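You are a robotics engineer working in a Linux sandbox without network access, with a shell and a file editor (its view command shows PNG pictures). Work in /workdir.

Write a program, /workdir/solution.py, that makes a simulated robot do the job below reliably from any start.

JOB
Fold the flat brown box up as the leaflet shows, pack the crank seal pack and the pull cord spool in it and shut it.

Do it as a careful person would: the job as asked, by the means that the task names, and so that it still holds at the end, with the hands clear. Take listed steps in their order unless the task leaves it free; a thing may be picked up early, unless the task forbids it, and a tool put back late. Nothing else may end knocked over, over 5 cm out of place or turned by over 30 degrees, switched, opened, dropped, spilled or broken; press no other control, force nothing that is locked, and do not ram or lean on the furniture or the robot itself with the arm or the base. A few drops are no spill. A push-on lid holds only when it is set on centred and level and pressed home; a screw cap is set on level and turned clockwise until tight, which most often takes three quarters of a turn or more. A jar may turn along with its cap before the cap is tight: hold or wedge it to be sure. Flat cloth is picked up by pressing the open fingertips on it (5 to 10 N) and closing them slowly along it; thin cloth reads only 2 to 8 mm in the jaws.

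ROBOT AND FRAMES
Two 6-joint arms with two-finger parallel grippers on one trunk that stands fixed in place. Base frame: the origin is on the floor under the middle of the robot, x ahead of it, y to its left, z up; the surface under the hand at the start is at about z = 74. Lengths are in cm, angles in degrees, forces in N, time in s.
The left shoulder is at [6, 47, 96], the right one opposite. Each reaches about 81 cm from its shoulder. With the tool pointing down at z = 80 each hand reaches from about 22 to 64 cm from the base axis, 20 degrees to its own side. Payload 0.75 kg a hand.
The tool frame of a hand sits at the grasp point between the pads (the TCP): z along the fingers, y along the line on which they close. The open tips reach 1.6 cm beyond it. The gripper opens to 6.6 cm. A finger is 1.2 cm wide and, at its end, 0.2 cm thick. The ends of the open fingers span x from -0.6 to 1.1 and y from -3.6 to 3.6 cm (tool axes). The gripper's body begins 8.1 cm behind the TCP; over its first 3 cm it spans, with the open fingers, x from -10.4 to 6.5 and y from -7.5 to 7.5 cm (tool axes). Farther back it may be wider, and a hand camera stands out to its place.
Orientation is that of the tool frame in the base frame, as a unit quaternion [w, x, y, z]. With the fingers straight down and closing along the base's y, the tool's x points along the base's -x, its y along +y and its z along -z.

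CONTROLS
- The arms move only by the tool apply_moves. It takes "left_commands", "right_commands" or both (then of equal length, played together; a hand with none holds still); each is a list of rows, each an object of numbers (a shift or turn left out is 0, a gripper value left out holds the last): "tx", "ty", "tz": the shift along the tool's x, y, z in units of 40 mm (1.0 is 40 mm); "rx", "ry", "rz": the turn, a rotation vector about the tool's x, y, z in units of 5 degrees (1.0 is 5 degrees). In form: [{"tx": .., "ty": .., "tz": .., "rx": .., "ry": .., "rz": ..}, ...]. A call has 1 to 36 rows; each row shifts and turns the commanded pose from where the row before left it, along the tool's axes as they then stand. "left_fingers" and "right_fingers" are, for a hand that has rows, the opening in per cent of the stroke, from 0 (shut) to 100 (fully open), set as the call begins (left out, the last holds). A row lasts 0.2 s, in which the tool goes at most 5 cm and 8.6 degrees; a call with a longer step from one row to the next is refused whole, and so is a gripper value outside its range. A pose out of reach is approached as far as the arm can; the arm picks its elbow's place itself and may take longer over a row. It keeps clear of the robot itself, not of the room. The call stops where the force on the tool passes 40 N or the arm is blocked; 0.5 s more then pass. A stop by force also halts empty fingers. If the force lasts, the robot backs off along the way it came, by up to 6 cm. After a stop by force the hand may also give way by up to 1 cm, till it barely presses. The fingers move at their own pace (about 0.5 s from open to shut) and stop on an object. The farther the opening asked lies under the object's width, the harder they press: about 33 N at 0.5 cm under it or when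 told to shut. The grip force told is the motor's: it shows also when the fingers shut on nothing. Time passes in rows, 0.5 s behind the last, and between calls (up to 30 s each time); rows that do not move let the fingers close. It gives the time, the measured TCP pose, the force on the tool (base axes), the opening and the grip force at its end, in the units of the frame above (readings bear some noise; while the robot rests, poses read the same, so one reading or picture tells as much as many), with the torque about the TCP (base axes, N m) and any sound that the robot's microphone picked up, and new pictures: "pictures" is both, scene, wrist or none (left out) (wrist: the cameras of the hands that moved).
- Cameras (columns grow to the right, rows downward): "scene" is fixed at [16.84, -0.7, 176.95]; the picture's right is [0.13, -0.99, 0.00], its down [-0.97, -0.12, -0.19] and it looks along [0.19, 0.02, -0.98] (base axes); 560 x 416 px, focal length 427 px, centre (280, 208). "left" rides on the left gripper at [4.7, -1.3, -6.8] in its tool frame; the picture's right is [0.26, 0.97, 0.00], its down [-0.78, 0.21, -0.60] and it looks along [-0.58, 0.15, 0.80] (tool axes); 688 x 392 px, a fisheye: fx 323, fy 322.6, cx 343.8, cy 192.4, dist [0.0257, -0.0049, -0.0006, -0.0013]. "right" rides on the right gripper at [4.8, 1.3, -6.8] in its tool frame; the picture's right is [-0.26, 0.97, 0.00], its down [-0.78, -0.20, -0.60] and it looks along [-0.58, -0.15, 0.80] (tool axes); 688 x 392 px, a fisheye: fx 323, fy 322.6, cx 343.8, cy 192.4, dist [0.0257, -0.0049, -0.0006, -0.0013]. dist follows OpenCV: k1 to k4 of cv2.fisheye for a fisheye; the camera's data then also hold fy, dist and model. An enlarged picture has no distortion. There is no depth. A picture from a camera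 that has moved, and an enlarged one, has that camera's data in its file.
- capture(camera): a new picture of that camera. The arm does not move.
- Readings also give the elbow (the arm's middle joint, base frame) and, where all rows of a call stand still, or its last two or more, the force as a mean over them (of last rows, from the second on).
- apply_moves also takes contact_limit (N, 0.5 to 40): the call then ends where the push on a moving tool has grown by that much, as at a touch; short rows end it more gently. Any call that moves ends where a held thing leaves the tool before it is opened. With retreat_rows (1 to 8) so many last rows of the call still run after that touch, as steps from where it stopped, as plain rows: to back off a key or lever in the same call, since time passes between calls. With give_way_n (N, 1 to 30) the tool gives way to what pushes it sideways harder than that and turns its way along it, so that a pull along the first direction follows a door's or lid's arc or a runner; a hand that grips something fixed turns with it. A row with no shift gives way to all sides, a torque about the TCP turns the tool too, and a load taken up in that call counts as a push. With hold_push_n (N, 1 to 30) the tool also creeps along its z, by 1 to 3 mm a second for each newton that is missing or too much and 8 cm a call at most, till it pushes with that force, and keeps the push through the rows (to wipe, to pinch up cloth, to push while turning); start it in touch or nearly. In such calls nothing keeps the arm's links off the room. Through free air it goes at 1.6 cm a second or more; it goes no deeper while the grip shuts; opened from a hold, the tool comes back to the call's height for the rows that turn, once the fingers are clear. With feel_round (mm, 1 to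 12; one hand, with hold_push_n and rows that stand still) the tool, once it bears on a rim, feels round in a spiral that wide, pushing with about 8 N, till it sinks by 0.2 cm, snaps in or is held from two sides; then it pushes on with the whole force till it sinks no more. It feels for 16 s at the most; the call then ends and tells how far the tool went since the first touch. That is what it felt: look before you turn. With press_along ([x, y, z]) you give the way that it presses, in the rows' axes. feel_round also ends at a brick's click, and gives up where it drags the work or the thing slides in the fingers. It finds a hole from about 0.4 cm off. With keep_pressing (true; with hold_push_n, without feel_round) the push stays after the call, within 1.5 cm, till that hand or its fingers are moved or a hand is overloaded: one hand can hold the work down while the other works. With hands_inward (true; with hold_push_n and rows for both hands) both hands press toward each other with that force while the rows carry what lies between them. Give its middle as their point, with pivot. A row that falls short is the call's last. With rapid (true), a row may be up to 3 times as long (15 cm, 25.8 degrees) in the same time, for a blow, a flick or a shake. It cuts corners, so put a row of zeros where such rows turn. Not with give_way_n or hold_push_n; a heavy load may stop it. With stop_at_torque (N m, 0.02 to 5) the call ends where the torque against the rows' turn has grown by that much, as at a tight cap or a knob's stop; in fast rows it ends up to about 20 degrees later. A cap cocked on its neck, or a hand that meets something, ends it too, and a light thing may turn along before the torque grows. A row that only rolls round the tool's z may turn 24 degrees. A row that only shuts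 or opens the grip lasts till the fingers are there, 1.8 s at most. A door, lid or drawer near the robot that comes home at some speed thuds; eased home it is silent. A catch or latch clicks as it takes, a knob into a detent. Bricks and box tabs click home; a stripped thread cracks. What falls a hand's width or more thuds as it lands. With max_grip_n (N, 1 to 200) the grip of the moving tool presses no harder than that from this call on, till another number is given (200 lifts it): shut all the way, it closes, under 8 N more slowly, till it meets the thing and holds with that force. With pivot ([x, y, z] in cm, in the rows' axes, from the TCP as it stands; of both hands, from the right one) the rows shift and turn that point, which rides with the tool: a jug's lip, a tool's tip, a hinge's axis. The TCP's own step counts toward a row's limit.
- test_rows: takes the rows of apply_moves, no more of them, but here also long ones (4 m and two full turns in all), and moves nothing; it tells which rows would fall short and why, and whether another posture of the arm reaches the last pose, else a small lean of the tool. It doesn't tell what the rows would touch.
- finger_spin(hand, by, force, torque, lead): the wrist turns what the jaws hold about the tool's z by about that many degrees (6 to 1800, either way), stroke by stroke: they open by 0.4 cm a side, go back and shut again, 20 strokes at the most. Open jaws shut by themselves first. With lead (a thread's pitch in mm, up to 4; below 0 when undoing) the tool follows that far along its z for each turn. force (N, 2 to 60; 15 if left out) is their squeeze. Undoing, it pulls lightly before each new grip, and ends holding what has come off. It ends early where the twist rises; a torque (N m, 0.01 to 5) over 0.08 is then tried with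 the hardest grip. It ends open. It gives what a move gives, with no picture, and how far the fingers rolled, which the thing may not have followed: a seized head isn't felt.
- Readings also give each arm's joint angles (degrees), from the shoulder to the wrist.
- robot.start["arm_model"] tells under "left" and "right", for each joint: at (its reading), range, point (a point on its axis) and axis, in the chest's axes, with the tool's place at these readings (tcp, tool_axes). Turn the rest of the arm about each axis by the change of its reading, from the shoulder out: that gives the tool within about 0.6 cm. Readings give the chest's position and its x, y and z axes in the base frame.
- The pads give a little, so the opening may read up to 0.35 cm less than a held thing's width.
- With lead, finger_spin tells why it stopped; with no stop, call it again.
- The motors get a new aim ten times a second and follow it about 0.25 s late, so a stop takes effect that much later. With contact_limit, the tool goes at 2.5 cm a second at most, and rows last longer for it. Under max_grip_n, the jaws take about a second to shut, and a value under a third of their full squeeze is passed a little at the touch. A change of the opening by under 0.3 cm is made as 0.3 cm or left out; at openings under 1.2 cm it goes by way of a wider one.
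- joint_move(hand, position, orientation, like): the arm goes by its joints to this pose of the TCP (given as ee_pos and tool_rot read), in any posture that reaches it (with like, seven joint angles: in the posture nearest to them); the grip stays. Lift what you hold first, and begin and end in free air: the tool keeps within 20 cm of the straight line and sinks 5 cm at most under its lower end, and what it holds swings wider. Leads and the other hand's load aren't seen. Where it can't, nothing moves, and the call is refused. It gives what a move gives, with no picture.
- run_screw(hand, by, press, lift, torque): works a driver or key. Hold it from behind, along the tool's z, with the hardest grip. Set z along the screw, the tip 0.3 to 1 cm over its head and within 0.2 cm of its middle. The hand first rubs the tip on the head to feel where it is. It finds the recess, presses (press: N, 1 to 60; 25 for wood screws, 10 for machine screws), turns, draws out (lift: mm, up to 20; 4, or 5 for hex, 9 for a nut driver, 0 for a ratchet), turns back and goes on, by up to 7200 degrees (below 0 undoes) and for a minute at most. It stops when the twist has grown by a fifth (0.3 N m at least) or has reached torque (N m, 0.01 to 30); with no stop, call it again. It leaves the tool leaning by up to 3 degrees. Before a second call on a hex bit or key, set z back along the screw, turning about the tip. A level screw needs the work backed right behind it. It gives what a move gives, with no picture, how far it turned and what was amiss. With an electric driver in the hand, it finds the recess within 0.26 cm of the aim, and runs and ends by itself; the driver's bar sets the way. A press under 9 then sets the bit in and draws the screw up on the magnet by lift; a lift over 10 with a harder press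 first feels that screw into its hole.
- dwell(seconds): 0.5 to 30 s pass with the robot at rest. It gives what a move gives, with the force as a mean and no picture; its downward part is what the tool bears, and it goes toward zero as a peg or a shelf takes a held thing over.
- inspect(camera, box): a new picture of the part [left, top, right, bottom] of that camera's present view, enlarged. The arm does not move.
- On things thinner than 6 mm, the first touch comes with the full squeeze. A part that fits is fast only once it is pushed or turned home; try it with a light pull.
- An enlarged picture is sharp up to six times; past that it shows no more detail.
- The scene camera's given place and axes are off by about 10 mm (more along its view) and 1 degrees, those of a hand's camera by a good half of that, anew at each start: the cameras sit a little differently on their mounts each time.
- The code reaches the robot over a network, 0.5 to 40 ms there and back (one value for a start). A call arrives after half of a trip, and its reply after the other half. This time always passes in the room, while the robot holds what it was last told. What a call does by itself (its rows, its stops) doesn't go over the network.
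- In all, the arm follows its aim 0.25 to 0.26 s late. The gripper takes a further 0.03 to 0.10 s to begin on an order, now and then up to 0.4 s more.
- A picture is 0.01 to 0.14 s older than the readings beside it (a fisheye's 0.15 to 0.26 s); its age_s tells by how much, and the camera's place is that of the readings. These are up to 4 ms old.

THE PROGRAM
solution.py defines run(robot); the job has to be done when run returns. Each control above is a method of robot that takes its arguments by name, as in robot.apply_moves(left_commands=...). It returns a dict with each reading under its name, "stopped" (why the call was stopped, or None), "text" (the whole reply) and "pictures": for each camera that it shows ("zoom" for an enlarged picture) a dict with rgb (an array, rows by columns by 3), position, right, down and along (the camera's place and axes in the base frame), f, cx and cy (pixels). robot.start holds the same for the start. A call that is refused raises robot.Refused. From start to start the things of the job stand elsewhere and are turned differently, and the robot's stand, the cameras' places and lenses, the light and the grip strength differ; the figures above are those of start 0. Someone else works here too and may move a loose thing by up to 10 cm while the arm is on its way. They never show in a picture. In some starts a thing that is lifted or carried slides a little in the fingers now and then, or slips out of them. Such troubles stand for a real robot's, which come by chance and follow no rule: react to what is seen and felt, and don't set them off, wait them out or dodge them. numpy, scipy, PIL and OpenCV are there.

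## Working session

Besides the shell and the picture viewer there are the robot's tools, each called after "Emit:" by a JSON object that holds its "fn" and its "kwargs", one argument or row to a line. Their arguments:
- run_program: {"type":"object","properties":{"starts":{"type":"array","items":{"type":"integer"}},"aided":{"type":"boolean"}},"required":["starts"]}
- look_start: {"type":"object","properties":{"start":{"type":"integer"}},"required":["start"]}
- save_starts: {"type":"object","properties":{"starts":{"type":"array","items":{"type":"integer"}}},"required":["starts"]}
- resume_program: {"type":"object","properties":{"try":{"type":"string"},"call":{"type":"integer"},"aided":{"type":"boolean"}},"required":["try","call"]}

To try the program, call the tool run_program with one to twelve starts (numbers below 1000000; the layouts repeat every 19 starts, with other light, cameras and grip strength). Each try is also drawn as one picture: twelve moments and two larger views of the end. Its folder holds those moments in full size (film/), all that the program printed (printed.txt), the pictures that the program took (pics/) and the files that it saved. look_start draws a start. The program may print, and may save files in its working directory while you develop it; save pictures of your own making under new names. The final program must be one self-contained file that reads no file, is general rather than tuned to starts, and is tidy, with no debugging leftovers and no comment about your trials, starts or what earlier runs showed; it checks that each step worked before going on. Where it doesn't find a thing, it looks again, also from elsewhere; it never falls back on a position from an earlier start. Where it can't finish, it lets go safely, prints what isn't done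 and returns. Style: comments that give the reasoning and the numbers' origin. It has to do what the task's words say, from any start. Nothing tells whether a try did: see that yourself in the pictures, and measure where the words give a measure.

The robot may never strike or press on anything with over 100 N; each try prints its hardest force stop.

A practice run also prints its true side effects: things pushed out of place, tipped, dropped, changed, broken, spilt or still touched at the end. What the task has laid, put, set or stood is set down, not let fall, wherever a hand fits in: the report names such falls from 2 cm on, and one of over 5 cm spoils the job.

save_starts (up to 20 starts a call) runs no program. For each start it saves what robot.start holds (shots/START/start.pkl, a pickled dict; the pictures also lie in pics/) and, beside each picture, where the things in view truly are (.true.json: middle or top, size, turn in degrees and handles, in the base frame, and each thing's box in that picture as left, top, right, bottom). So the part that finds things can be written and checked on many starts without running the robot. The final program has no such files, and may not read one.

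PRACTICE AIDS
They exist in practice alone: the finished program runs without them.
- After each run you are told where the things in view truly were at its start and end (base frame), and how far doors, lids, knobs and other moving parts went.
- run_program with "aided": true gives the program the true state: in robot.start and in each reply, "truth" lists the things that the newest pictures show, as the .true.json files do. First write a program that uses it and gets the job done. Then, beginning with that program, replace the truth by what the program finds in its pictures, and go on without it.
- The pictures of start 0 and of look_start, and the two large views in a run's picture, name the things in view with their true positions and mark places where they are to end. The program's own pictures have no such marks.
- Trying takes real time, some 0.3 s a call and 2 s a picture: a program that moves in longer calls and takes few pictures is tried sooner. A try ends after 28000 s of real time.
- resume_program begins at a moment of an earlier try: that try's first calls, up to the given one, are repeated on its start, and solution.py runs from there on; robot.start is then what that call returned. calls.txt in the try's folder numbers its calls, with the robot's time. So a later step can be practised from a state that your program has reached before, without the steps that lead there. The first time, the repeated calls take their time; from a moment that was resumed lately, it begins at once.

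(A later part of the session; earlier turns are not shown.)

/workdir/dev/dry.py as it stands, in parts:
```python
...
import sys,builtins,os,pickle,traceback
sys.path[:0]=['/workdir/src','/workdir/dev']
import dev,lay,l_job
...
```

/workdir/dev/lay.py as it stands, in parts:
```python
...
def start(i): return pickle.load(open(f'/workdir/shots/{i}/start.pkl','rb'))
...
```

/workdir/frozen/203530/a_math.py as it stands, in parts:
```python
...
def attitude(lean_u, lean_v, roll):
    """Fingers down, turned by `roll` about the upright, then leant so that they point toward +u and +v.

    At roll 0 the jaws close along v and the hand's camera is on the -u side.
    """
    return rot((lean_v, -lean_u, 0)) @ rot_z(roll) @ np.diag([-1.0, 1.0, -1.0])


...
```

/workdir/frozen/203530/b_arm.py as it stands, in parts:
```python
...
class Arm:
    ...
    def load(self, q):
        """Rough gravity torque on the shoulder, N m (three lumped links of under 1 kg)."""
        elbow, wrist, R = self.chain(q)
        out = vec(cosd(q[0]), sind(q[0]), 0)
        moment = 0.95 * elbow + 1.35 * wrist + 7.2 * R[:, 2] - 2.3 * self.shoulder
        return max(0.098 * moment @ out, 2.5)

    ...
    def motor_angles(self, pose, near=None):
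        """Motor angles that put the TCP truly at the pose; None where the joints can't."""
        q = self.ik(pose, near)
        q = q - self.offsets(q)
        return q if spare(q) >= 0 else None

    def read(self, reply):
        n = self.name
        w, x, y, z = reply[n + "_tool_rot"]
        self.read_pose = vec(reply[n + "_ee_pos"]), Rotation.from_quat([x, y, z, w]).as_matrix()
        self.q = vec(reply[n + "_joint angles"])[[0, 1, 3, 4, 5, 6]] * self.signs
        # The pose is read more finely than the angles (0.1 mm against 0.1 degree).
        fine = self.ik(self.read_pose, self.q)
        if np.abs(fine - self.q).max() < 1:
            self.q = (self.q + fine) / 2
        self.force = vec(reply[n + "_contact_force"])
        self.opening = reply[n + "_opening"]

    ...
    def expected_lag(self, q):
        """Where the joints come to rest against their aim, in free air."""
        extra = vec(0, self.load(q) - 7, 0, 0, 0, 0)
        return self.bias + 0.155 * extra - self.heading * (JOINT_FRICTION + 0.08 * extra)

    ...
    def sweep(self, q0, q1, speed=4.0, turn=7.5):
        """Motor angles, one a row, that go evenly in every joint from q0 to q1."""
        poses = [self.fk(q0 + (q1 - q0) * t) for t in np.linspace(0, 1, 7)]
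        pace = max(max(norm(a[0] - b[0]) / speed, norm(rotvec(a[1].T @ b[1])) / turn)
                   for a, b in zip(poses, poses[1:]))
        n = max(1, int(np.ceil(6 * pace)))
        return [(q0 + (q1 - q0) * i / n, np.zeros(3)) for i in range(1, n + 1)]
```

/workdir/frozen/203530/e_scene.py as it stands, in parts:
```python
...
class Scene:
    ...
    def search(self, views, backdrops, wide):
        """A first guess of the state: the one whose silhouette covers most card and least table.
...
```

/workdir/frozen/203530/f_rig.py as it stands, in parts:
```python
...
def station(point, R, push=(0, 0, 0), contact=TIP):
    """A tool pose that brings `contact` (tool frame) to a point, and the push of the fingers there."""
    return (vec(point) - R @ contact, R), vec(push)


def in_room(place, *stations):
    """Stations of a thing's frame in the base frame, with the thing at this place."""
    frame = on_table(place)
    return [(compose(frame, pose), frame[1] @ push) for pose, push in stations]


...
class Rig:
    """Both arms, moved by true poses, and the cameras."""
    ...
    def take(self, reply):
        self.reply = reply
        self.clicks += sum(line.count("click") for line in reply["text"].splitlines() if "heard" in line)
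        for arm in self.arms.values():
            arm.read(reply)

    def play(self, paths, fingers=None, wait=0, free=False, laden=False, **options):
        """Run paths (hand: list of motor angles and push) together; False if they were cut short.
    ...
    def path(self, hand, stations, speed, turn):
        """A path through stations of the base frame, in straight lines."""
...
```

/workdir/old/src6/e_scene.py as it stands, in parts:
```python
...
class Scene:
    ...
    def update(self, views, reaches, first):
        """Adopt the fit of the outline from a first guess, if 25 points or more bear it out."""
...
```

```bash
cd /workdir; cat src/dev.py | head -107; grep -l "left the tool" runs/06[24]*/log.txt runs/058*/log.txt | wc -l; grep -c "left the tool" runs/064*/log.txt; tail -3 runs/064_start63/calls.txt; sed -n 410,412p runs/064_start63/calls.txt | cut -c1-600
```

```text
"""development hooks: logging, truth, checkpoints"""
import numpy as np,pickle,json,builtins,cv2,os,time,traceback
np.set_printoptions(precision=2,suppress=True,linewidth=250)
def log(*a):
    with open('log.txt','a') as f: print(*a,file=f)
builtins.log=log
NAMES={'front wall':'front','wall top':'top','inner wall':'inner','back wall':'back','lid wing':'wing','lid flap':'flap'}
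class Proxy:
    def __init__(s,robot,n0=0):
        s._r=robot; s.start=robot.start; s.Refused=robot.Refused; s.n=n0; s.T={}; s.A={}; s.fresh=set(); s.t=robot.start.get('time_s',0); s.note(robot.start)
    def note(s,r):
        s.t=r.get('time_s',s.t)
        for t in r.get('truth') or []:
            s.T[t['name']]=t
            if 'now' in t and t['name'].startswith('flat'):
                n=t['name'][15:]; m='+' if n.startswith('right') else '-' if n.startswith('left') else ''
                n=n.replace('right ','').replace('left ',''); n=NAMES.get(n,n)+m; s.A[n]=t['now']; s.fresh.add(n)
    def place(s,name='flat brown box'):
        t=s.T.get(name); return None if t is None else np.array([*t['centre'][:2],t['yaw']])
    def __getattr__(s,k):
        f=getattr(s._r,k)
        def call(**kw):
            s.n+=1; r=f(**kw); s.note(r); return r
        return call
def short(n): return n.replace('front ear','fe').replace('back ear','be')
def trace(rig,paths):
    from f_rig import compose,invert,on_table,TIP
    r=rig.reply; ex=[l[:200] for l in r['text'].split('\n') if not l.startswith(('left_','right_','time_s','chest','left joints','right joints','stops so','truth'))and l.strip()]
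    s='#%d t%.0f n%d'%(rig.robot.n,r['time_s'],len(next(iter(paths.values()))))
    for h in paths:
        a=rig.arms[h]; B=invert(on_table(rig.scene.place)); p,R=compose(B,a.true_pose(a.goal)); g=p+R@TIP
        s+=f' {h[0].upper()}{g} e{(lambda t:t[0]+t[1]@TIP)(compose(B,a.true_pose()))-g} F{np.round(B[1]@a.force).astype(int)} o{a.opening:.1f}'
    rb=rig.robot; old=getattr(rb,'oldA',{}) if 'oldA' in rb.__dict__ else {}
    ch={short(k):v for k,v in rb.A.items() if abs(v-old.get(k,0))>1}
    if ch: s+=' '+' '.join('%s=%.0f'%kv for kv in ch.items()); rb.oldA={**old,**{k:v for k,v in rb.A.items() if short(k) in ch}}
    P=rb.place()
    if P is not None and ('oldP' not in rb.__dict__ or np.abs((P-rb.oldP)/(1,1,4)).max()>.29): s+=' box%s'%P; rb.oldP=P
    log(s,*ex)
builtins.trace=trace
def overlay(v,state,name=None):
    from f_rig import silhouette,match_silhouette,nudge,CREASES,ANGLES
    pose=nudge(v.box_pose(state),v.slack); A=dict(zip(CREASES,state[ANGLES])); im=(255*(v.picture.rgb/255).clip(0,1)**.75).astype('u1')
    for x in silhouette(v.picture,pose,A)[2]: cv2.circle(im,tuple(np.int32(np.round(x))),1,(255,0,0),-1)
    for x in match_silhouette(v.picture,pose,A,2)[2]: cv2.circle(im,tuple(np.int32(np.round(x))),1,(0,255,0),-1)
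    if name: os.makedirs('ov',exist_ok=True); cv2.imwrite('ov/'+name+'.jpg',im[...,::-1])
    return im
def dev_seen(eyes,views,state,cov,surprise,fitting,misfit):
    from f_rig import PLACE,ANGLES,CREASES,INDEX
    rb=eyes.rig.robot; P=rb.place(); sd=np.sqrt(np.diag(cov))
    s='SEEN #%d %s s%d fit%d mis%.1f %s'%(rb.n,'+'.join(v.camera[0].upper() for v in views),surprise,fitting,misfit,state[PLACE])
    if P is not None: s+=' d%s'%(state[PLACE]-P)
    for c in CREASES:
        a=state[INDEX[c]]; t=rb.A.get(c); was=eyes.scene.doubt(c)
        if was>2.9 or abs(a-eyes.scene.state[INDEX[c]])>1.5 or (t is not None and abs(a-t)>2.5): s+=' %s %.1f~%.1f'%(short(c),a,sd[INDEX[c]])+('(%.1f)'%t if t is not None else '')
    log(s,'cpu%.0f'%time.process_time())
    for v in views: overlay(v,state,'%04d_%d%s'%(rb.n,surprise,v.camera))
builtins.dev_seen=dev_seen
def dev_spotted(eyes,name,views,found):
    P=eyes.rig.robot.place(name); old=eyes.room.things.get(name)
    if len(views)>1 or old is None or found and found[1]>.45 and np.linalg.norm((found[0]-old)[:2])>1:
        log('SPOT #%d'%eyes.rig.robot.n,name[-5:],'+'.join(v.camera[0].upper() for v in views),found and (found[0],round(float(found[1]),2)),P)
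builtins.dev_spotted=dev_spotted
def checkpoint(job):
    rig=job.rig; rb=rig.robot; os.makedirs('cp',exist_ok=True)
    d=dict(state=job.scene.state,cov=job.scene.cov,arms={h:a.__dict__ for h,a in rig.arms.items()},room=job.room.__dict__,clicks=rig.clicks,holding=rig.holding,todo=[s.name for s in job.todo],parked=job.planner.parked,locked=job.scene.locked,n=rb.n,T=rb.T,A=rb.A)
    pickle.dump(d,open('cp/%d.pkl'%rb.n,'wb'))
    log('\nSTEP',job.todo[0].name,'call',rb.n,'t%.0f'%rb.t,'cpu%.0f'%time.process_time(),{short(k):round(v) for k,v in rb.A.items() if abs(v)>1})
builtins.checkpoint=checkpoint
def resume(robot,run,call):
    from l_job import Job,all_steps
    d=pickle.load(open(f'/workdir/runs/{run}/cp/{call}.pkl','rb')); rb=Proxy(robot,call); now=rb.start
    rb.start=pickle.load(open(f'/workdir/runs/{run}/start.pkl','rb')); pickle.dump(rb.start,open('start.pkl','wb'))
    job=Job(rb); rig=job.rig; rb.T={**d['T'],**rb.T}; rb.A={**d['A'],**rb.A}
    for h,a in rig.arms.items(): a.__dict__.update({k:v for k,v in d['arms'][h].items() if k!='rest'})
    job.scene.adopt(d['state']); job.scene.cov=d['cov']; job.room.__dict__.update(d['room']); rig.clicks=d['clicks']; rig.holding=d['holding']; job.planner.parked=d['parked']; job.scene.locked=d.get('locked',set())
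    S={s.name:s for s in all_steps()}; job.todo=[S[n] for n in d['todo']]; return job
def force_abort():
    import f_rig
    real=f_rig.Rig.move; done=[]
    def move(self,speed,stations,*a,**k):
        if speed==0.12 and not done: done.append(1); raise f_rig.Trouble('forced abort')
        return real(self,speed,stations,*a,**k)
    f_rig.Rig.move=move
def main(robot,run=None,call=None,steps=None,fresh=None,abort=()):
    import l_job
    if any(os.getcwd().endswith('start%d'%n) for n in abort): force_abort()
    if robot.start['time_s']<.5 and run is not None: run,steps=None,fresh
    try:
        if run is None:
            pickle.dump({k:v for k,v in robot.start.items()},open('start.pkl','wb')); rb=Proxy(robot)
            if steps is None: return l_job.run(rb)
            job=l_job.Job(rb); job.attempt(job.begin)
        else:
            if not isinstance(run,str):
                T=lambda r,c: float([l.split()[1] for l in open(f'/workdir/runs/{r}/calls.txt') if l.split()[0]==str(c)][0])
                run,call=min(run,key=lambda rc: abs(T(*rc)-robot.start['time_s']))
            job=resume(robot,run,call)
        stop=len(job.todo)-(99 if steps is None else steps); real=checkpoint
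        def cp(j):
            real(j)
            if len(j.todo)<=stop: raise SystemExit
        builtins.checkpoint=cp
        try: job.attempt(job.work); job.attempt(job.rig.clear_away); print('left',len(job.todo)); job.rig.take(job.rig.robot.dwell(seconds=20)); job.rig.views('scene'); log('FINAL',job.rig.robot.A)
        except SystemExit: pass
    except Exception:
        log(traceback.format_exc()); print(traceback.format_exc()[-600:])
    finally: log('END cpu%.0f'%time.process_time())
32
runs/064_start28/log.txt:2
runs/064_start31/log.txt:2
runs/064_start32/log.txt:4
runs/064_start37/log.txt:3
runs/064_start57/log.txt:2
runs/064_start58/log.txt:3
runs/064_start59/log.txt:1
runs/064_start63/log.txt:1
runs/064_start65/log.txt:2
runs/064_start67/log.txt:3
runs/064_start71/log.txt:2
runs/064_start72/log.txt:2
550 865.9 s capture
551 865.9 s capture
552 869.2 s apply_moves
410 654.4 s apply_moves
411 655.1 s apply_moves
412 658.5 s apply_moves
```

```bash
cd /workdir; cat > dev/stops.py <<'E'
import re,sys,numpy as np
for d in sys.argv[1:]:
    L=open(d+'/log.txt').read().split('\n'); step=''
    rec=[]
    for l in L:
        if l.startswith('STEP'): step=l[5:22]
        if l.startswith('#'):
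            for m in re.finditer(r' ([LR])\[(.*?)\] e\[(.*?)\]',l):
                rec.append((l.split()[0],step,m[1],np.array(list(map(float,m[2].split()))),np.array(list(map(float,m[3].split()))),'stopped' in l and ('(right' in l if m[1]=='R' else '(left' in l),l))
    for i,r in enumerate(rec):
        if r[5]:
            h=r[2]; free=lambda rs:[x for x in rs if x[2]==h and x[3][2]>7.5 and ' n1 ' not in x[6]]
            b=free(rec[:i])[-2:]; a=free(rec[i+1:])[:3]
            print(d[5:],r[0],r[1],h,'force' if 'force' in r[6] else 'left' if 'left the' in r[6] else 'other','e',r[4],'| before',[round(x[4][2],2) for x in b],'after',[round(x[4][2],2) for x in a])
E
python3 dev/stops.py runs/064_start*
```

```text
064_start28 #396 fold in the far w L left e [0.25 0.3  0.27] | before [np.float64(0.17), np.float64(0.07)] after [np.float64(-0.03), np.float64(0.13), np.float64(0.26)]
064_start28 #427 fold in the near  L left e [0.09 0.32 0.  ] | before [np.float64(-0.13), np.float64(-0.07)] after [np.float64(-0.2), np.float64(-0.22), np.float64(0.04)]
064_start31 #322 roll the front wa R left e [0.06 0.06 0.39] | before [np.float64(0.03), np.float64(-0.05)] after [np.float64(0.22), np.float64(0.42), np.float64(0.02)]
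064_start31 #402 fold in the far w L left e [0.36 0.44 0.  ] | before [np.float64(-0.06), np.float64(-0.06)] after [np.float64(0.01), np.float64(0.01), np.float64(-0.13)]
064_start32 #431 fold in the far w L left e [0.23 0.33 0.25] | before [np.float64(0.13), np.float64(0.07)] after [np.float64(0.1), np.float64(0.13), np.float64(0.01)]
064_start32 #461 fold in the near  L left e [0.13 0.15 0.09] | before [np.float64(-0.01), np.float64(0.08)] after [np.float64(-0.15), np.float64(-0.25), np.float64(-0.08)]
064_start32 #525 pull cord spool c R left e [-12.33 -15.42  -0.16] | before [np.float64(-0.17), np.float64(0.05)] after [np.float64(-0.06), np.float64(-0.45), np.float64(-0.41)]
064_start37 #411 fold in the far w L left e [0.4  0.42 0.31] | before [np.float64(0.17), np.float64(0.18)] after [np.float64(0.08), np.float64(-0.32), np.float64(-0.14)]
064_start37 #463 fold in the near  L left e [-0.03  0.1   0.03] | before [np.float64(-0.0), np.float64(-0.03)] after [np.float64(-0.19), np.float64(-0.27), np.float64(-0.03)]
064_start37 #496 fold in the near  L left e [0.02 0.27 0.01] | before [np.float64(0.03), np.float64(-0.04)] after [np.float64(-0.02), np.float64(-0.15), np.float64(-0.05)]
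064_start57 #293 roll the front wa R left e [0.22 0.05 0.39] | before [np.float64(0.22), np.float64(0.23)] after [np.float64(0.17), np.float64(0.73), np.float64(0.14)]
064_start57 #296 roll the front wa R left e [0.19 0.05 0.51] | before [np.float64(0.22), np.float64(0.23)] after [np.float64(0.17), np.float64(0.73), np.float64(0.14)]
064_start57 #324 roll the front wa R force e [0.08 1.47 3.32] | before [np.float64(0.17), np.float64(0.73)] after [np.float64(0.14), np.float64(-0.05), np.float64(0.16)]
064_start57 #419 roll the front wa R other e [-1.35  0.21 -4.58] | before [np.float64(0.01), np.float64(0.25)] after [np.float64(0.02), np.float64(-0.05), np.float64(-0.01)]
064_start58 #451 fold in the near  L left e [-0.46 -0.08 -0.03] | before [np.float64(-0.03), np.float64(-0.03)] after [np.float64(-0.38), np.float64(-0.36), np.float64(-0.27)]
064_start58 #454 fold in the near  L left e [-0.21 -0.02 -0.38] | before [np.float64(-0.03), np.float64(-0.03)] after [np.float64(-0.36), np.float64(-0.27), np.float64(-0.56)]
064_start58 #455 fold in the near  L left e [-0.14 -0.01 -0.36] | before [np.float64(-0.03), np.float64(-0.38)] after [np.float64(-0.27), np.float64(-0.56), np.float64(-0.34)]
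064_start59 #484 fold in the far w L left e [0.37 0.37 0.11] | before [np.float64(0.07), np.float64(0.07)] after [np.float64(0.27), np.float64(0.51), np.float64(0.6)]
064_start63 #410 roll the front wa R left e [0.16 0.37 0.59] | before [np.float64(0.04), np.float64(-0.03)] after [np.float64(1.38), np.float64(1.13), np.float64(-0.16)]
064_start63 #439 roll the front wa R force e [0.88 0.85 3.4 ] | before [np.float64(1.13), np.float64(-0.16)] after [np.float64(-0.12), np.float64(-0.03), np.float64(0.0)]
064_start63 #493 roll the front wa R force e [-1.31  0.5  -5.93] | before [np.float64(-0.13), np.float64(0.08)] after [np.float64(0.21), np.float64(-0.14), np.float64(-0.45)]
064_start63 #536 roll the front wa R other e [-1.02  0.06 -5.25] | before [np.float64(-0.45), np.float64(-0.25)] after [np.float64(0.07), np.float64(0.1), np.float64(0.1)]
064_start65 #326 roll the front wa R left e [0.03 0.08 0.04] | before [np.float64(0.06), np.float64(0.06)] after [np.float64(-0.02), np.float64(-0.02), np.float64(0.02)]
064_start65 #437 fold in the near  L left e [-0.48 -0.17 -0.01] | before [np.float64(-0.11), np.float64(-0.13)] after [np.float64(-0.42), np.float64(-0.47), np.float64(-0.33)]
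064_start67 #295 roll the front wa R left e [-0.06  0.19  0.11] | before [np.float64(0.03), np.float64(0.08)] after [np.float64(0.22), np.float64(0.37), np.float64(0.64)]
064_start67 #388 fold in the far w L left e [0.49 0.25 0.2 ] | before [np.float64(0.13), np.float64(0.16)] after [np.float64(0.1), np.float64(0.12), np.float64(0.02)]
064_start67 #418 fold in the near  L left e [-0.25 -0.01 -0.05] | before [np.float64(-0.19), np.float64(-0.14)] after [np.float64(-0.09), np.float64(-0.17), np.float64(-0.15)]
064_start71 #492 fold in the far w L left e [0.95 0.18 0.18] | before [np.float64(0.06), np.float64(0.07)] after [np.float64(-0.09), np.float64(-0.11), np.float64(-0.03)]
064_start71 #545 fold in the near  L left e [-0.11 -0.13 -0.01] | before [np.float64(-0.12), np.float64(-0.07)] after [np.float64(-0.01), np.float64(-0.07), np.float64(-0.06)]
064_start72 #338 roll the front wa R left e [-0.09  0.36  0.33] | before [np.float64(-0.17), np.float64(0.06)] after [np.float64(0.17), np.float64(0.28), np.float64(0.23)]
064_start72 #422 fold in the far w L left e [0.16 0.32 0.22] | before [np.float64(0.07), np.float64(0.17)] after [np.float64(0.13), np.float64(-0.04), np.float64(0.01)]
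```

```bash
cd /workdir; cat > /tmp/b.py <<'E'
import sys,pickle,re,numpy as np
sys.path.insert(0,'src')
np.set_printoptions(precision=2,suppress=True,linewidth=200)
from f_rig import *
for n in (31,57,63,65,67,72,58,28):
    d='runs/064_start%d'%n
    c=[int(re.search(r'call (\d+)',l)[1]) for l in open(d+'/log.txt') if l.startswith('STEP roll')][0]
    cp=pickle.load(open(f'{d}/cp/{c}.pkl','rb')); st=pickle.load(open(d+'/start.pkl','rb'))
    a=Arm('right',st); a.__dict__.update(cp['arms']['right']); a.heading=np.zeros(6)
    P=cp['state'][PLACE]
    q=a.motor_angles(in_room(P,station((0,-7,2.5),attitude(0,0,0)))[0][0])
    lag=a.expected_lag(q); print(n,P,'bias',a.bias,'lag',lag,'sag',a.fk(q)[0]-a.fk(q-lag)[0],'load',round(a.load(q),1))
E
python3 /tmp/b.py; grep -n "left the tool" -B1 -A3 runs/064_start67/log.txt | head -8 | cut -c1-200; ls runs/064_start63
```

```text
31 [38.26 -0.05  0.39] bias [-0.1   0.31  0.08 -0.25  0.   -0.02] lag [-0.1   0.66  0.08 -0.25  0.   -0.02] sag [-0.03 -0.3  -0.62] load 9.2
57 [38.04  7.99 -7.72] bias [-0.08  0.3   0.09 -0.18 -0.01  0.09] lag [-0.08  0.81  0.09 -0.18 -0.01  0.09] sag [-0.04 -0.31 -0.86] load 10.3
63 [36.77  6.21  7.05] bias [-0.47  1.33 -0.07  0.9  -0.39 -1.28] lag [-0.47  1.81 -0.07  0.9  -0.39 -1.28] sag [-0.08 -0.42 -1.78] load 10.1
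65 [38.31  0.25 -0.18] bias [ 0.    0.01  0.09 -0.28  0.37  0.14] lag [ 0.    0.36  0.09 -0.28  0.37  0.14] sag [-0.12 -0.28 -0.36] load 9.2
67 [ 40.02   6.08 -15.58] bias [-0.12  0.18  0.02 -0.66  0.26  0.41] lag [-0.12  0.66  0.02 -0.66  0.26  0.41] sag [ 0.09 -0.44 -0.67] load 10.1
276-#294 t526 n3 R[-0.   -6.2   2.54] e[-0.07 -0.04  0.04] F[-4 -9  5] o3.7 inner=46
277:#295 t527 n3 R[-0.   -6.79  2.08] e[-0.06  0.19  0.11] F[3 8 3] o2.5 inner=60 front=90 stopped in row 3 (right hand): the held thing left the tool; the commanded pose is now the measured one
278-#296 t528 n1 R[-0.   -6.79  2.08] e[-0.16 -0.19 -0.34] F[0 4 2] o2.5 inner=64 box[ 40.    5.7 -16. ]
279-#297 t532 n14 R[-0.   -7.33  2.7 ] e[-0.22 -0.14 -0.32] F[ 4  8 -6] o0.8 inner=112 top=68 back=2
280-#298 t533 n4 R[-0.   -7.33  2.7 ] e[-0.2  -0.11 -0.22] F[ 3  7 -6] o0.9
--
367-#387 t672 n3 L[ 4.93 20.02  9.6 ] e[0.4  0.21 0.16] F[ 8  0 -4] o2.5 wing+=143
368:#388 t674 n28 L[ 4.65 20.32  9.15] e[0.49 0.25 0.2 ] F[-3  1  1] o1.2 wing+=164 stopped in row 4 (left hand): the held thing left the tool; the commanded pose is now the measured one
calls.txt
cp
film
film.png
log.txt
ov
pics
printed.txt
solution.py
start.pklTraceback (most recent call last):
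  File "/tmp/b.py", line 12, in <module>
    lag=a.expected_lag(q); print(n,P,'bias',a.bias,'lag',lag,'sag',a.fk(q)[0]-a.fk(q-lag)[0],'load',round(a.load(q),1))
  File "/workdir/src/b_arm.py", line 145, in expected_lag
    extra = vec(0, self.load(q) - 7, 0, 0, 0, 0)
                   ~~~~~~~~~^^^
  File "/workdir/src/b_arm.py", line 92, in load
    elbow, wrist, R = self.chain(q)
                      ~~~~~~~~~~^^^
  File "/workdir/src/b_arm.py", line 58, in chain
    waist = rot_z(q[0])
                  ~^^^
TypeError: 'NoneType' object is not subscriptable
```

```bash
cd /workdir; cat > /tmp/b.py <<'E'
import sys,pickle,re,glob,numpy as np
sys.path.insert(0,'src')
np.set_printoptions(precision=2,suppress=True,linewidth=200,sign=' ',floatmode='fixed')
from f_rig import *
pre={'left':[],'right':[]};post={'left':[],'right':[]}
for d in sorted(glob.glob('runs/064_start*')+glob.glob('runs/062_start*')):
    L=open(d+'/log.txt').read().split('\n')
    cps=sorted(int(f.split('/')[-1][:-4]) for f in glob.glob(d+'/cp/*.pkl'))
    if len(cps)<15: continue
    for h in ('left','right'):
        ev=[(int(l.split()[0][1:]),'S' if 'stopped' in l else 'O') for l in L if l.startswith('#') and (('stopped' in l and '(%s hand'%h in l) or ('out of reach' in l and ' %s['%h[0].upper() in l))]
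        first=ev[0][0] if ev else 9999
        b=[c for c in cps if c<first]; a=[c for c in cps if c>first+60]
        g=lambda c:pickle.load(open(f'{d}/cp/{c}.pkl','rb'))['arms'][h]['bias']
        print(d[5:],h[0],g(b[-1]) if b else None,g(a[-1]) if a else None,ev[:4])
        if b: pre[h].append(g(b[-1]))
        if a and ev[-1][1]=='S': post[h].append(g(a[-1]))
for h in pre: print(h,'pre',np.mean(pre[h],0),np.std(pre[h],0),'post',np.mean(post[h],0),np.std(post[h],0))
E
python3 /tmp/b.py; grep -n "out of reach" runs/064_start63/log.txt | cut -c1-330
```

```text
062_start23 l [-0.05  0.19 -0.27 -0.11  0.35  0.09] [-0.01  0.55  0.07  0.21  0.14 -0.21] [(460, 'S'), (511, 'S')]
062_start23 r [-0.14  0.39  0.26 -0.10  0.01 -0.03] [-0.11 -0.22  0.34 -0.10 -0.04  0.08] [(339, 'S'), (366, 'S')]
062_start24 l [ 0.01  0.34  0.08 -0.55  0.04  0.20] [ 0.21  0.15  0.32 -0.16  0.04  0.32] [(402, 'S')]
062_start24 r [-0.15  0.03  0.02  0.00 -0.15 -0.23] None []
062_start25 l [ 0.03  0.36  0.04 -0.56  0.28  0.35] None []
062_start25 r [ 0.00  0.52 -0.34 -0.74  0.63  0.59] None [(617, 'S')]
062_start26 l [-0.15  0.34  0.08 -0.41  0.16  0.32] [-0.05  0.25  0.44 -0.15  0.03  0.36] [(406, 'S')]
062_start26 r [-0.18  0.52 -0.59 -0.70  0.69  0.52] [-0.18 -0.07  0.21  0.05 -0.16 -0.17] [(298, 'S')]
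062_start27 l [ 0.16  0.09  0.21 -0.16  0.12  0.28] [-0.12  0.06  0.25  0.04 -0.10 -0.11] [(435, 'S')]
062_start27 r [ 0.03  0.74 -0.86 -0.20  0.50  0.27] [ 0.02 -0.01 -0.17  0.10  0.15  0.14] [(353, 'S')]
062_start28 l [-0.20  0.14  0.43 -0.27  0.06 -0.15] [-0.00  0.37  0.40  0.11 -0.14 -0.12] [(471, 'S'), (502, 'S')]
062_start28 r [-0.05  0.27  0.26 -0.41  0.03  0.22] [-0.14  0.18  0.11  0.07 -0.02 -0.31] [(163, 'S')]
062_start32 l [ 0.08  0.53 -0.59 -0.17  0.49 -0.14] [ 0.09  0.43 -0.04 -0.06  0.11 -0.01] [(518, 'S'), (549, 'S')]
062_start32 r [-0.05  0.15  0.05 -0.30 -0.16  0.20] None []
062_start34 l [-0.03  0.44  0.12 -0.38  0.27  0.54] [ 0.02  0.35  0.49 -0.14  0.05  0.46] [(483, 'S')]
062_start34 r [-0.06  0.09  0.44  0.09 -0.04 -0.24] [-0.10 -0.20  0.53 -0.04 -0.27 -0.10] [(376, 'S')]
062_start35 l [ 0.05  0.31  0.32 -0.90  0.22  0.78] [ 0.15  0.37  0.29 -0.29 -0.04  0.42] [(423, 'S'), (475, 'S')]
062_start35 r [-0.19  0.08  0.04  0.01 -0.09 -0.22] None []
064_start28 l [-0.05  0.58  0.03 -0.96  0.08  0.33] [-0.27  0.38  0.42 -0.23  0.01  0.13] [(396, 'S'), (427, 'S')]
064_start28 r [-0.14  0.08  0.39 -0.13 -0.17 -0.39] None []
064_start31 l [ 0.03  0.20 -0.01 -0.19  0.34 -0.12] [-0.09  0.17  0.21 -0.01  0.01 -0.12] [(402, 'S')]
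064_start31 r [-0.10  0.31  0.08 -0.25  0.00 -0.02] [-0.10  0.00  0.19  0.55  0.04 -0.32] [(322, 'S')]
064_start32 l [ 0.09  0.15  0.66 -0.39 -0.05  0.47] [ 0.03  0.31  0.46 -0.30 -0.12  0.38] [(431, 'S'), (461, 'S')]
064_start32 r [ 0.01  0.15 -0.21 -0.28  0.18  0.28] None [(525, 'S')]
064_start37 l [ 0.01  0.26 -0.20 -0.58  0.48  0.22] [ 0.00  0.20  0.49 -0.04 -0.11  0.31] [(411, 'S'), (463, 'S'), (496, 'S')]
064_start37 r [-0.17  0.12  0.13  0.50 -0.16 -0.46] None []
064_start58 l [ 0.49  0.06  0.01  0.25  0.69 -0.22] [ 0.27  0.46  0.09  0.43  0.43 -0.45] [(451, 'S'), (454, 'S'), (455, 'S')]
064_start58 r [ 0.03  0.03  0.20  0.49 -0.01 -0.64] None []
064_start59 l None [ 0.04  0.37  0.20 -0.18 -0.06  0.13] [(13, 'O'), (484, 'S')]
064_start59 r [ 0.02  0.05  0.26 -0.44 -0.09  0.30] None []
064_start65 l [ 0.35  0.27 -0.30  0.55  0.54 -0.18] [ 0.12  0.46 -0.00  0.23  0.20 -0.19] [(437, 'S')]
064_start65 r [ 0.00  0.01  0.09 -0.28  0.37  0.14] [-0.05 -0.10  0.18  0.47  0.10 -0.34] [(326, 'S')]
064_start67 l [-0.33  0.28  0.12  0.14 -0.05 -0.02] [-0.19  0.42  0.26  0.19 -0.01 -0.07] [(388, 'S'), (418, 'S')]
064_start67 r [-0.12  0.18  0.02 -0.66  0.26  0.41] [-0.13 -0.09  0.16  0.12  0.06 -0.27] [(295, 'S')]
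064_start71 l None [ 0.11  0.30  0.48 -0.02 -0.18  0.18] [(18, 'O'), (492, 'S'), (545, 'S')]
064_start71 r [ 0.02  0.16  0.07 -0.18  0.11  0.00] None []
064_start72 l [ 0.07  0.48 -0.18 -0.19  0.29  0.14] [ 0.22  0.32  0.08  0.02  0.24  0.12] [(422, 'S')]
064_start72 r [-0.23  0.19  0.25  0.18  0.11 -0.20] [-0.24 -0.01  0.35  0.14 -0.08  0.05] [(338, 'S')]
left pre [ 0.03  0.29  0.03 -0.29  0.25  0.17] [ 0.18  0.15  0.28  0.37  0.21  0.28] post [ 0.03  0.33  0.27 -0.02  0.03  0.09] [ 0.14  0.12  0.17  0.19  0.15  0.25]
right pre [-0.08  0.21  0.03 -0.18  0.11  0.03] [ 0.08  0.19  0.32  0.34  0.26  0.33] post [-0.11 -0.06  0.21  0.15 -0.02 -0.14] [ 0.07  0.11  0.18  0.20  0.12  0.18]
140:#166 t292 n3 R[-11.71  -1.77   0.86] e[-0.12 -0.3   0.26] F[-3 -3  4] o6.6 right hand out of reach, approached as far as the arm can: row 3 (row 3: the arm would meet the robot's body; short by 0.6 cm and 0.0 degrees)
141:TROUBLE the right hand was stopped (out of reach)
159:#187 t318 n4 R[-11.7   -1.77   2.06] e[-0.26  0.36  1.26] F[-3 -5  3] o6.6 right hand out of reach, approached as far as the arm can: row 4 (row 4: the arm would meet the robot's body; short by 1.6 cm and 0.0 degrees)
160:TROUBLE the right hand was stopped (out of reach)
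```

```bash
cd /workdir; cat dev/mk.sh; cp solution.py /tmp/sol_stub.py; cat > solution.py <<'E'
import sys; sys.path.insert(0,'/workdir/src'); sys.path.insert(0,'/workdir/dev')
import dev
from f_rig import *
import builtins
builtins.trace=lambda *a: None
def run(robot):
    rig=Rig(robot); out=open('log.txt','a')
    def tour(tag):
        for k,(x,y,z,a,b,c) in enumerate(((30,20,102,0,0,0),(44,14,96,0,0,20),(36,30,104,10,-20,0),(40,12,98,-10,20,-40),(30,22,106,0,0,0))):
            paths={}
            for h,arm in rig.arms.items():
                s=arm.side; q=arm.ik((vec(x,y*s,z),attitude(a,b*s,c*s)),arm.goal); paths[h]=arm.sweep(arm.goal,q)
            rig.play(paths,wait=1)
            print(tag,k,*[(h[0],np.round(arm.q-arm.goal,2),np.round(arm.fk(arm.q)[0]-arm.fk(arm.goal)[0],2)) for h,arm in rig.arms.items()],file=out,flush=True)
    tour('A')
    for h,arm in rig.arms.items():
        p,R=arm.command; x,y,z,w=Rotation.from_matrix(R).as_quat()
        r=robot.joint_move(hand=h,position=[float(v) for v in p],orientation=[float(v) for v in (w,x,y,z)],like=list(rig.reply[h+'_joint angles']))
        rig.take(r); print('JM',r['time_s'],r['stopped'],r['text'][:300].replace('\n','|'),np.round(arm.read_pose[0]-p,2),file=out)
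    tour('B')
    for h,arm in rig.arms.items():
        q=arm.ik((vec(34,22*arm.side,102),attitude(0,0,0)),arm.goal)
        ok=rig.play({h:arm.sweep(arm.goal,q)},contact_limit=0.5); print('CL',ok,rig.reply['stopped'],file=out)
        rig.jolted=[]
    tour('C')
E
```

```text
# usage: mk.sh "args of dev.main"   -> dev solution.py working on a frozen copy of src
n=$(date +%H%M%S); mkdir -p /workdir/frozen; rm -rf /workdir/frozen/$n; cp -r /workdir/src /workdir/frozen/$n
cat > /workdir/solution.py <<F
import sys
sys.path.insert(0,'/workdir/frozen/$n')
import dev
def run(robot): dev.main(robot,$1)
F
```

Emit:
{"fn": "run_program", "kwargs": {
  "starts": [57,63,26]
}}

```text
start 57: the program ran to its end; ended at 33 s after 19 calls; force stops 0; side effects: none; picture: runs/065_start57/film.png
truly, at the start (base frame, cm): flat brown box middle [31.1, 10.9, 74.1], turned -3.0 degrees; crank seal pack middle [32.3, -23.6, 74.9], turned -144.0 degrees; flat brown box inside top [31.1, 11.1, 74.3], turned -3.0 degrees; pull cord spool middle [52.4, -24.4, 75.0], turned -159.0 degrees; flat brown box right side middle [42.7, 10.3, 74.1], turned to -0.0 degrees (shut 90.0, open 0.0); flat brown box front wall middle [30.6, 0.3, 74.1], turned to -0.0 degrees (shut 90.0, open 0.0); flat brown box right front ear middle [42.1, 0.0, 74.1], turned to -0.0 degrees (shut 90.0, open 0.0); flat brown box wall top middle [30.4, -2.9, 74.1], turned to -0.0 degrees (shut 90.0, open 0.0); flat brown box back wall middle [31.7, 21.5, 74.1], turned to -0.0 degrees (shut 90.0, open 0.0); flat brown box inner wall middle [30.2, -6.1, 74.1], turned to -0.0 degrees (shut 90.0, open 0.0); flat brown box right back ear middle [43.2, 20.5, 74.1], turned to 0.0 degrees (shut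 90.0, open 0.0); flat brown box left side middle [19.6, 11.5, 74.1], turned to -0.0 degrees (shut 90.0, open 0.0); flat brown box left front ear middle [19.0, 1.2, 74.1], turned to -0.0 degrees (shut 90.0, open 0.0); flat brown box left back ear middle [20.1, 21.7, 74.1], turned to 0.0 degrees (shut 90.0, open 0.0); flat brown box lid middle [32.2, 31.5, 74.1], turned to 0.0 degrees (shut 90.0, open 0.0); flat brown box right lid wing middle [42.6, 31.3, 74.1], turned to 0.0 degrees (shut 90.0, open 0.0)
truly, at the end (base frame, cm): flat brown box middle [31.1, 10.9, 74.1], turned -3.0 degrees; crank seal pack middle [32.3, -23.6, 74.9], turned -144.0 degrees; flat brown box inside top [31.1, 11.1, 74.3], turned -3.0 degrees; pull cord spool middle [52.4, -24.4, 75.0], turned -159.0 degrees; flat brown box back wall middle [31.7, 21.5, 74.1], turned to -0.0 degrees (shut 90.0, open 0.0); flat brown box left back ear middle [20.1, 21.7, 74.1], turned to 0.0 degrees (shut 90.0, open 0.0); flat brown box lid middle [32.2, 31.5, 74.1], turned to 0.0 degrees (shut 90.0, open 0.0); flat brown box left lid wing middle [21.8, 32.4, 74.1], turned to 0.0 degrees (shut 90.0, open 0.0); flat brown box right back ear middle [43.2, 20.5, 74.1], turned to 0.0 degrees (shut 90.0, open 0.0); flat brown box left side middle [19.6, 11.5, 74.1], turned to -0.0 degrees (shut 90.0, open 0.0); flat brown box inner wall middle [30.2, -6.1, 74.1], turned to -0.0 degrees (shut 90.0, open 0.0); flat brown box right lid wing middle [42.6, 31.3, 74.1], turned to 0.0 degrees (shut 90.0, open 0.0); flat brown box right side middle [42.7, 10.3, 74.1], turned to -0.0 degrees (shut 90.0, open 0.0); flat brown box wall top middle [30.4, -2.9, 74.1], turned to -0.0 degrees (shut 90.0, open 0.0); flat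 brown box lid flap middle [32.7, 41.1, 74.1], turned to 0.0 degrees (shut 90.0, open 0.0); flat brown box front wall middle [30.6, 0.3, 74.1], turned to -0.0 degrees (shut 90.0, open 0.0)
truly, parts that move: flat brown box right side turns from 90 (shut) to 0 (open) degrees: -0 at the start, -0 to -0 on the way, -0 at the end; flat brown box front wall turns from 90 (shut) to 0 (open) degrees: -0 at the start, -0 to -0 on the way, -0 at the end; flat brown box right front ear turns from 90 (shut) to 0 (open) degrees: -0 at the start, -0 to -0 on the way, -0 at the end; flat brown box wall top turns from 90 (shut) to 0 (open) degrees: -0 at the start, -0 to -0 on the way, -0 at the end; flat brown box back wall turns from 90 (shut) to 0 (open) degrees: -0 at the start, -0 to -0 on the way, -0 at the end; flat brown box inner wall turns from 90 (shut) to 0 (open) degrees: -0 at the start, -0 to -0 on the way, -0 at the end; flat brown box right back ear turns from 90 (shut) to 0 (open) degrees: 0 at the start, 0 to 0 on the way, 0 at the end; flat brown box left side turns from 90 (shut) to 0 (open) degrees: -0 at the start, -0 to -0 on the way, -0 at the end

start 63: the program ran to its end; ended at 33 s after 19 calls; force stops 0; side effects: none; picture: runs/065_start63/film.png
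truly, at the start (base frame, cm): flat brown box middle [28.7, 2.8, 74.1], turned -16.0 degrees; crank seal pack middle [52.1, -11.7, 74.9], turned 59.0 degrees; flat brown box inside top [28.7, 2.9, 74.3], turned -16.0 degrees; pull cord spool middle [45.9, -24.3, 75.0], turned 31.0 degrees; flat brown box right front ear middle [36.9, -10.3, 74.1], turned to -0.0 degrees (shut 90.0, open 0.0); flat brown box inner wall middle [23.9, -13.6, 74.1], turned to -0.0 degrees (shut 90.0, open 0.0); flat brown box back wall middle [31.6, 12.9, 74.1], turned to -0.0 degrees (shut 90.0, open 0.0); flat brown box wall top middle [24.8, -10.5, 74.1], turned to -0.0 degrees (shut 90.0, open 0.0); flat brown box right back ear middle [42.6, 9.4, 74.1], turned to 0.0 degrees (shut 90.0, open 0.0); flat brown box front wall middle [25.7, -7.4, 74.1], turned to -0.0 degrees (shut 90.0, open 0.0); flat brown box right side middle [39.8, -0.5, 74.1], turned to -0.0 degrees (shut 90.0, open 0.0); flat brown box lid middle [34.5, 22.6, 74.1], turned to 0.0 degrees (shut 90.0, open 0.0); flat brown box right lid wing middle [44.5, 20.0, 74.1], turned to 0.0 degrees (shut 90.0, open 0.0); flat brown box left back ear middle [20.5, 15.8, 74.1], turned to 0.0 degrees (shut 90.0, open 0.0); flat brown box left side middle [17.6, 6.0, 74.1], turned to -0.0 degrees (shut 90.0, open 0.0); flat brown box left lid wing middle [24.6, 25.8, 74.1], turned to 0.0 degrees (shut 90.0, open 0.0)
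truly, at the end (base frame, cm): flat brown box middle [28.7, 2.8, 74.1], turned -16.0 degrees; crank seal pack middle [52.1, -11.7, 74.9], turned 59.0 degrees; flat brown box inside top [28.7, 2.9, 74.3], turned -16.0 degrees; pull cord spool middle [45.9, -24.3, 75.0], turned 31.0 degrees; flat brown box lid middle [34.5, 22.6, 74.1], turned to 0.0 degrees (shut 90.0, open 0.0); flat brown box left lid wing middle [24.6, 25.8, 74.1], turned to 0.0 degrees (shut 90.0, open 0.0); flat brown box back wall middle [31.6, 12.9, 74.1], turned to -0.0 degrees (shut 90.0, open 0.0); flat brown box inner wall middle [23.9, -13.6, 74.1], turned to -0.0 degrees (shut 90.0, open 0.0); flat brown box left back ear middle [20.5, 15.8, 74.1], turned to 0.0 degrees (shut 90.0, open 0.0); flat brown box lid flap middle [37.1, 31.8, 74.1], turned to 0.0 degrees (shut 90.0, open 0.0); flat brown box wall top middle [24.8, -10.5, 74.1], turned to -0.0 degrees (shut 90.0, open 0.0); flat brown box right lid wing middle [44.5, 20.0, 74.1], turned to 0.0 degrees (shut 90.0, open 0.0); flat brown box right front ear middle [36.9, -10.3, 74.1], turned to -0.0 degrees (shut 90.0, open 0.0); flat brown box front wall middle [25.7, -7.4, 74.1], turned to -0.0 degrees (shut 90.0, open 0.0); flat brown box right back ear middle [42.6, 9.4, 74.1], turned to 0.0 degrees (shut 90.0, open 0.0); leaflet middle [59.5, 25.7, 87.3], turned -87.0 degrees
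truly, parts that move: flat brown box right front ear turns from 90 (shut) to 0 (open) degrees: -0 at the start, -0 to -0 on the way, -0 at the end; flat brown box inner wall turns from 90 (shut) to 0 (open) degrees: -0 at the start, -0 to -0 on the way, -0 at the end; flat brown box back wall turns from 90 (shut) to 0 (open) degrees: -0 at the start, -0 to -0 on the way, -0 at the end; flat brown box wall top turns from 90 (shut) to 0 (open) degrees: -0 at the start, -0 to -0 on the way, -0 at the end; flat brown box right back ear turns from 90 (shut) to 0 (open) degrees: 0 at the start, 0 to 0 on the way, 0 at the end; flat brown box front wall turns from 90 (shut) to 0 (open) degrees: -0 at the start, -0 to -0 on the way, -0 at the end; flat brown box right side turns from 90 (shut) to 0 (open) degrees: -0 at the start, -0 to -0 on the way, -0 at the end; flat brown box lid turns from 90 (shut) to 0 (open) degrees: 0 at the start, 0 to 0 on the way, 0 at the end

start 26: the program ran to its end; ended at 33 s after 19 calls; force stops 0; side effects: none; picture: runs/065_start26/film.png
truly, at the start (base frame, cm): flat brown box middle [39.4, 12.2, 74.1], turned 11.0 degrees; crank seal pack middle [49.7, -25.6, 74.9], turned -62.0 degrees; flat brown box inside top [39.3, 12.4, 74.3], turned 11.0 degrees; pull cord spool middle [38.9, -16.1, 75.0], turned 154.0 degrees; flat brown box left side middle [28.0, 10.0, 74.1], turned to 0.0 degrees (shut 90.0, open 0.0); flat brown box left back ear middle [26.1, 20.1, 74.1], turned to 0.0 degrees (shut 90.0, open 0.0); flat brown box back wall middle [37.4, 22.6, 74.1], turned to -0.0 degrees (shut 90.0, open 0.0); flat brown box left front ear middle [30.0, 0.0, 74.1], turned to -0.0 degrees (shut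 90.0, open 0.0); flat brown box front wall middle [41.4, 1.8, 74.1], turned to -0.0 degrees (shut 90.0, open 0.0); flat brown box wall top middle [42.0, -1.3, 74.1], turned to -0.0 degrees (shut 90.0, open 0.0); flat brown box right side middle [50.7, 14.4, 74.1], turned to -0.0 degrees (shut 90.0, open 0.0); flat brown box inner wall middle [42.6, -4.5, 74.1], turned to -0.0 degrees (shut 90.0, open 0.0); flat brown box right back ear middle [48.8, 24.5, 74.1], turned to 0.0 degrees (shut 90.0, open 0.0); flat brown box lid middle [35.5, 32.5, 74.1], turned to 0.0 degrees (shut 90.0, open 0.0); flat brown box right front ear middle [52.6, 4.3, 74.1], turned to -0.0 degrees (shut 90.0, open 0.0); flat brown box left lid wing middle [25.2, 30.9, 74.1], turned to 0.0 degrees (shut 90.0, open 0.0)
truly, at the end (base frame, cm): flat brown box middle [39.4, 12.2, 74.1], turned 11.0 degrees; crank seal pack middle [49.7, -25.6, 74.9], turned -62.0 degrees; flat brown box inside top [39.3, 12.4, 74.3], turned 11.0 degrees; pull cord spool middle [38.9, -16.1, 75.0], turned 154.0 degrees; flat brown box left back ear middle [26.1, 20.1, 74.1], turned to 0.0 degrees (shut 90.0, open 0.0); flat brown box back wall middle [37.4, 22.6, 74.1], turned to -0.0 degrees (shut 90.0, open 0.0); flat brown box left lid wing middle [25.2, 30.9, 74.1], turned to 0.0 degrees (shut 90.0, open 0.0); flat brown box lid middle [35.5, 32.5, 74.1], turned to 0.0 degrees (shut 90.0, open 0.0); flat brown box left side middle [28.0, 10.0, 74.1], turned to 0.0 degrees (shut 90.0, open 0.0); flat brown box right back ear middle [48.8, 24.5, 74.1], turned to 0.0 degrees (shut 90.0, open 0.0); flat brown box right lid wing middle [45.6, 34.8, 74.1], turned to 0.0 degrees (shut 90.0, open 0.0); flat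 brown box lid flap middle [33.7, 41.9, 74.1], turned to 0.0 degrees (shut 90.0, open 0.0); flat brown box right side middle [50.7, 14.4, 74.1], turned to -0.0 degrees (shut 90.0, open 0.0); flat brown box inner wall middle [42.6, -4.5, 74.1], turned to -0.0 degrees (shut 90.0, open 0.0); flat brown box left front ear middle [30.0, 0.0, 74.1], turned to -0.0 degrees (shut 90.0, open 0.0); flat brown box front wall middle [41.4, 1.8, 74.1], turned to -0.0 degrees (shut 90.0, open 0.0)
truly, parts that move: flat brown box left side turns from 90 (shut) to 0 (open) degrees: 0 at the start, 0 to 0 on the way, 0 at the end; flat brown box left back ear turns from 90 (shut) to 0 (open) degrees: 0 at the start, 0 to 0 on the way, 0 at the end; flat brown box back wall turns from 90 (shut) to 0 (open) degrees: -0 at the start, -0 to -0 on the way, -0 at the end; flat brown box left front ear turns from 90 (shut) to 0 (open) degrees: -0 at the start, -0 to -0 on the way, -0 at the end; flat brown box front wall turns from 90 (shut) to 0 (open) degrees: -0 at the start, -0 to -0 on the way, -0 at the end; flat brown box wall top turns from 90 (shut) to 0 (open) degrees: -0 at the start, -0 to -0 on the way, -0 at the end; flat brown box right side turns from 90 (shut) to 0 (open) degrees: -0 at the start, -0 to -0 on the way, -0 at the end; flat brown box inner wall turns from 90 (shut) to 0 (open) degrees: -0 at the start, -0 to -0 on the way, -0 at the end
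```

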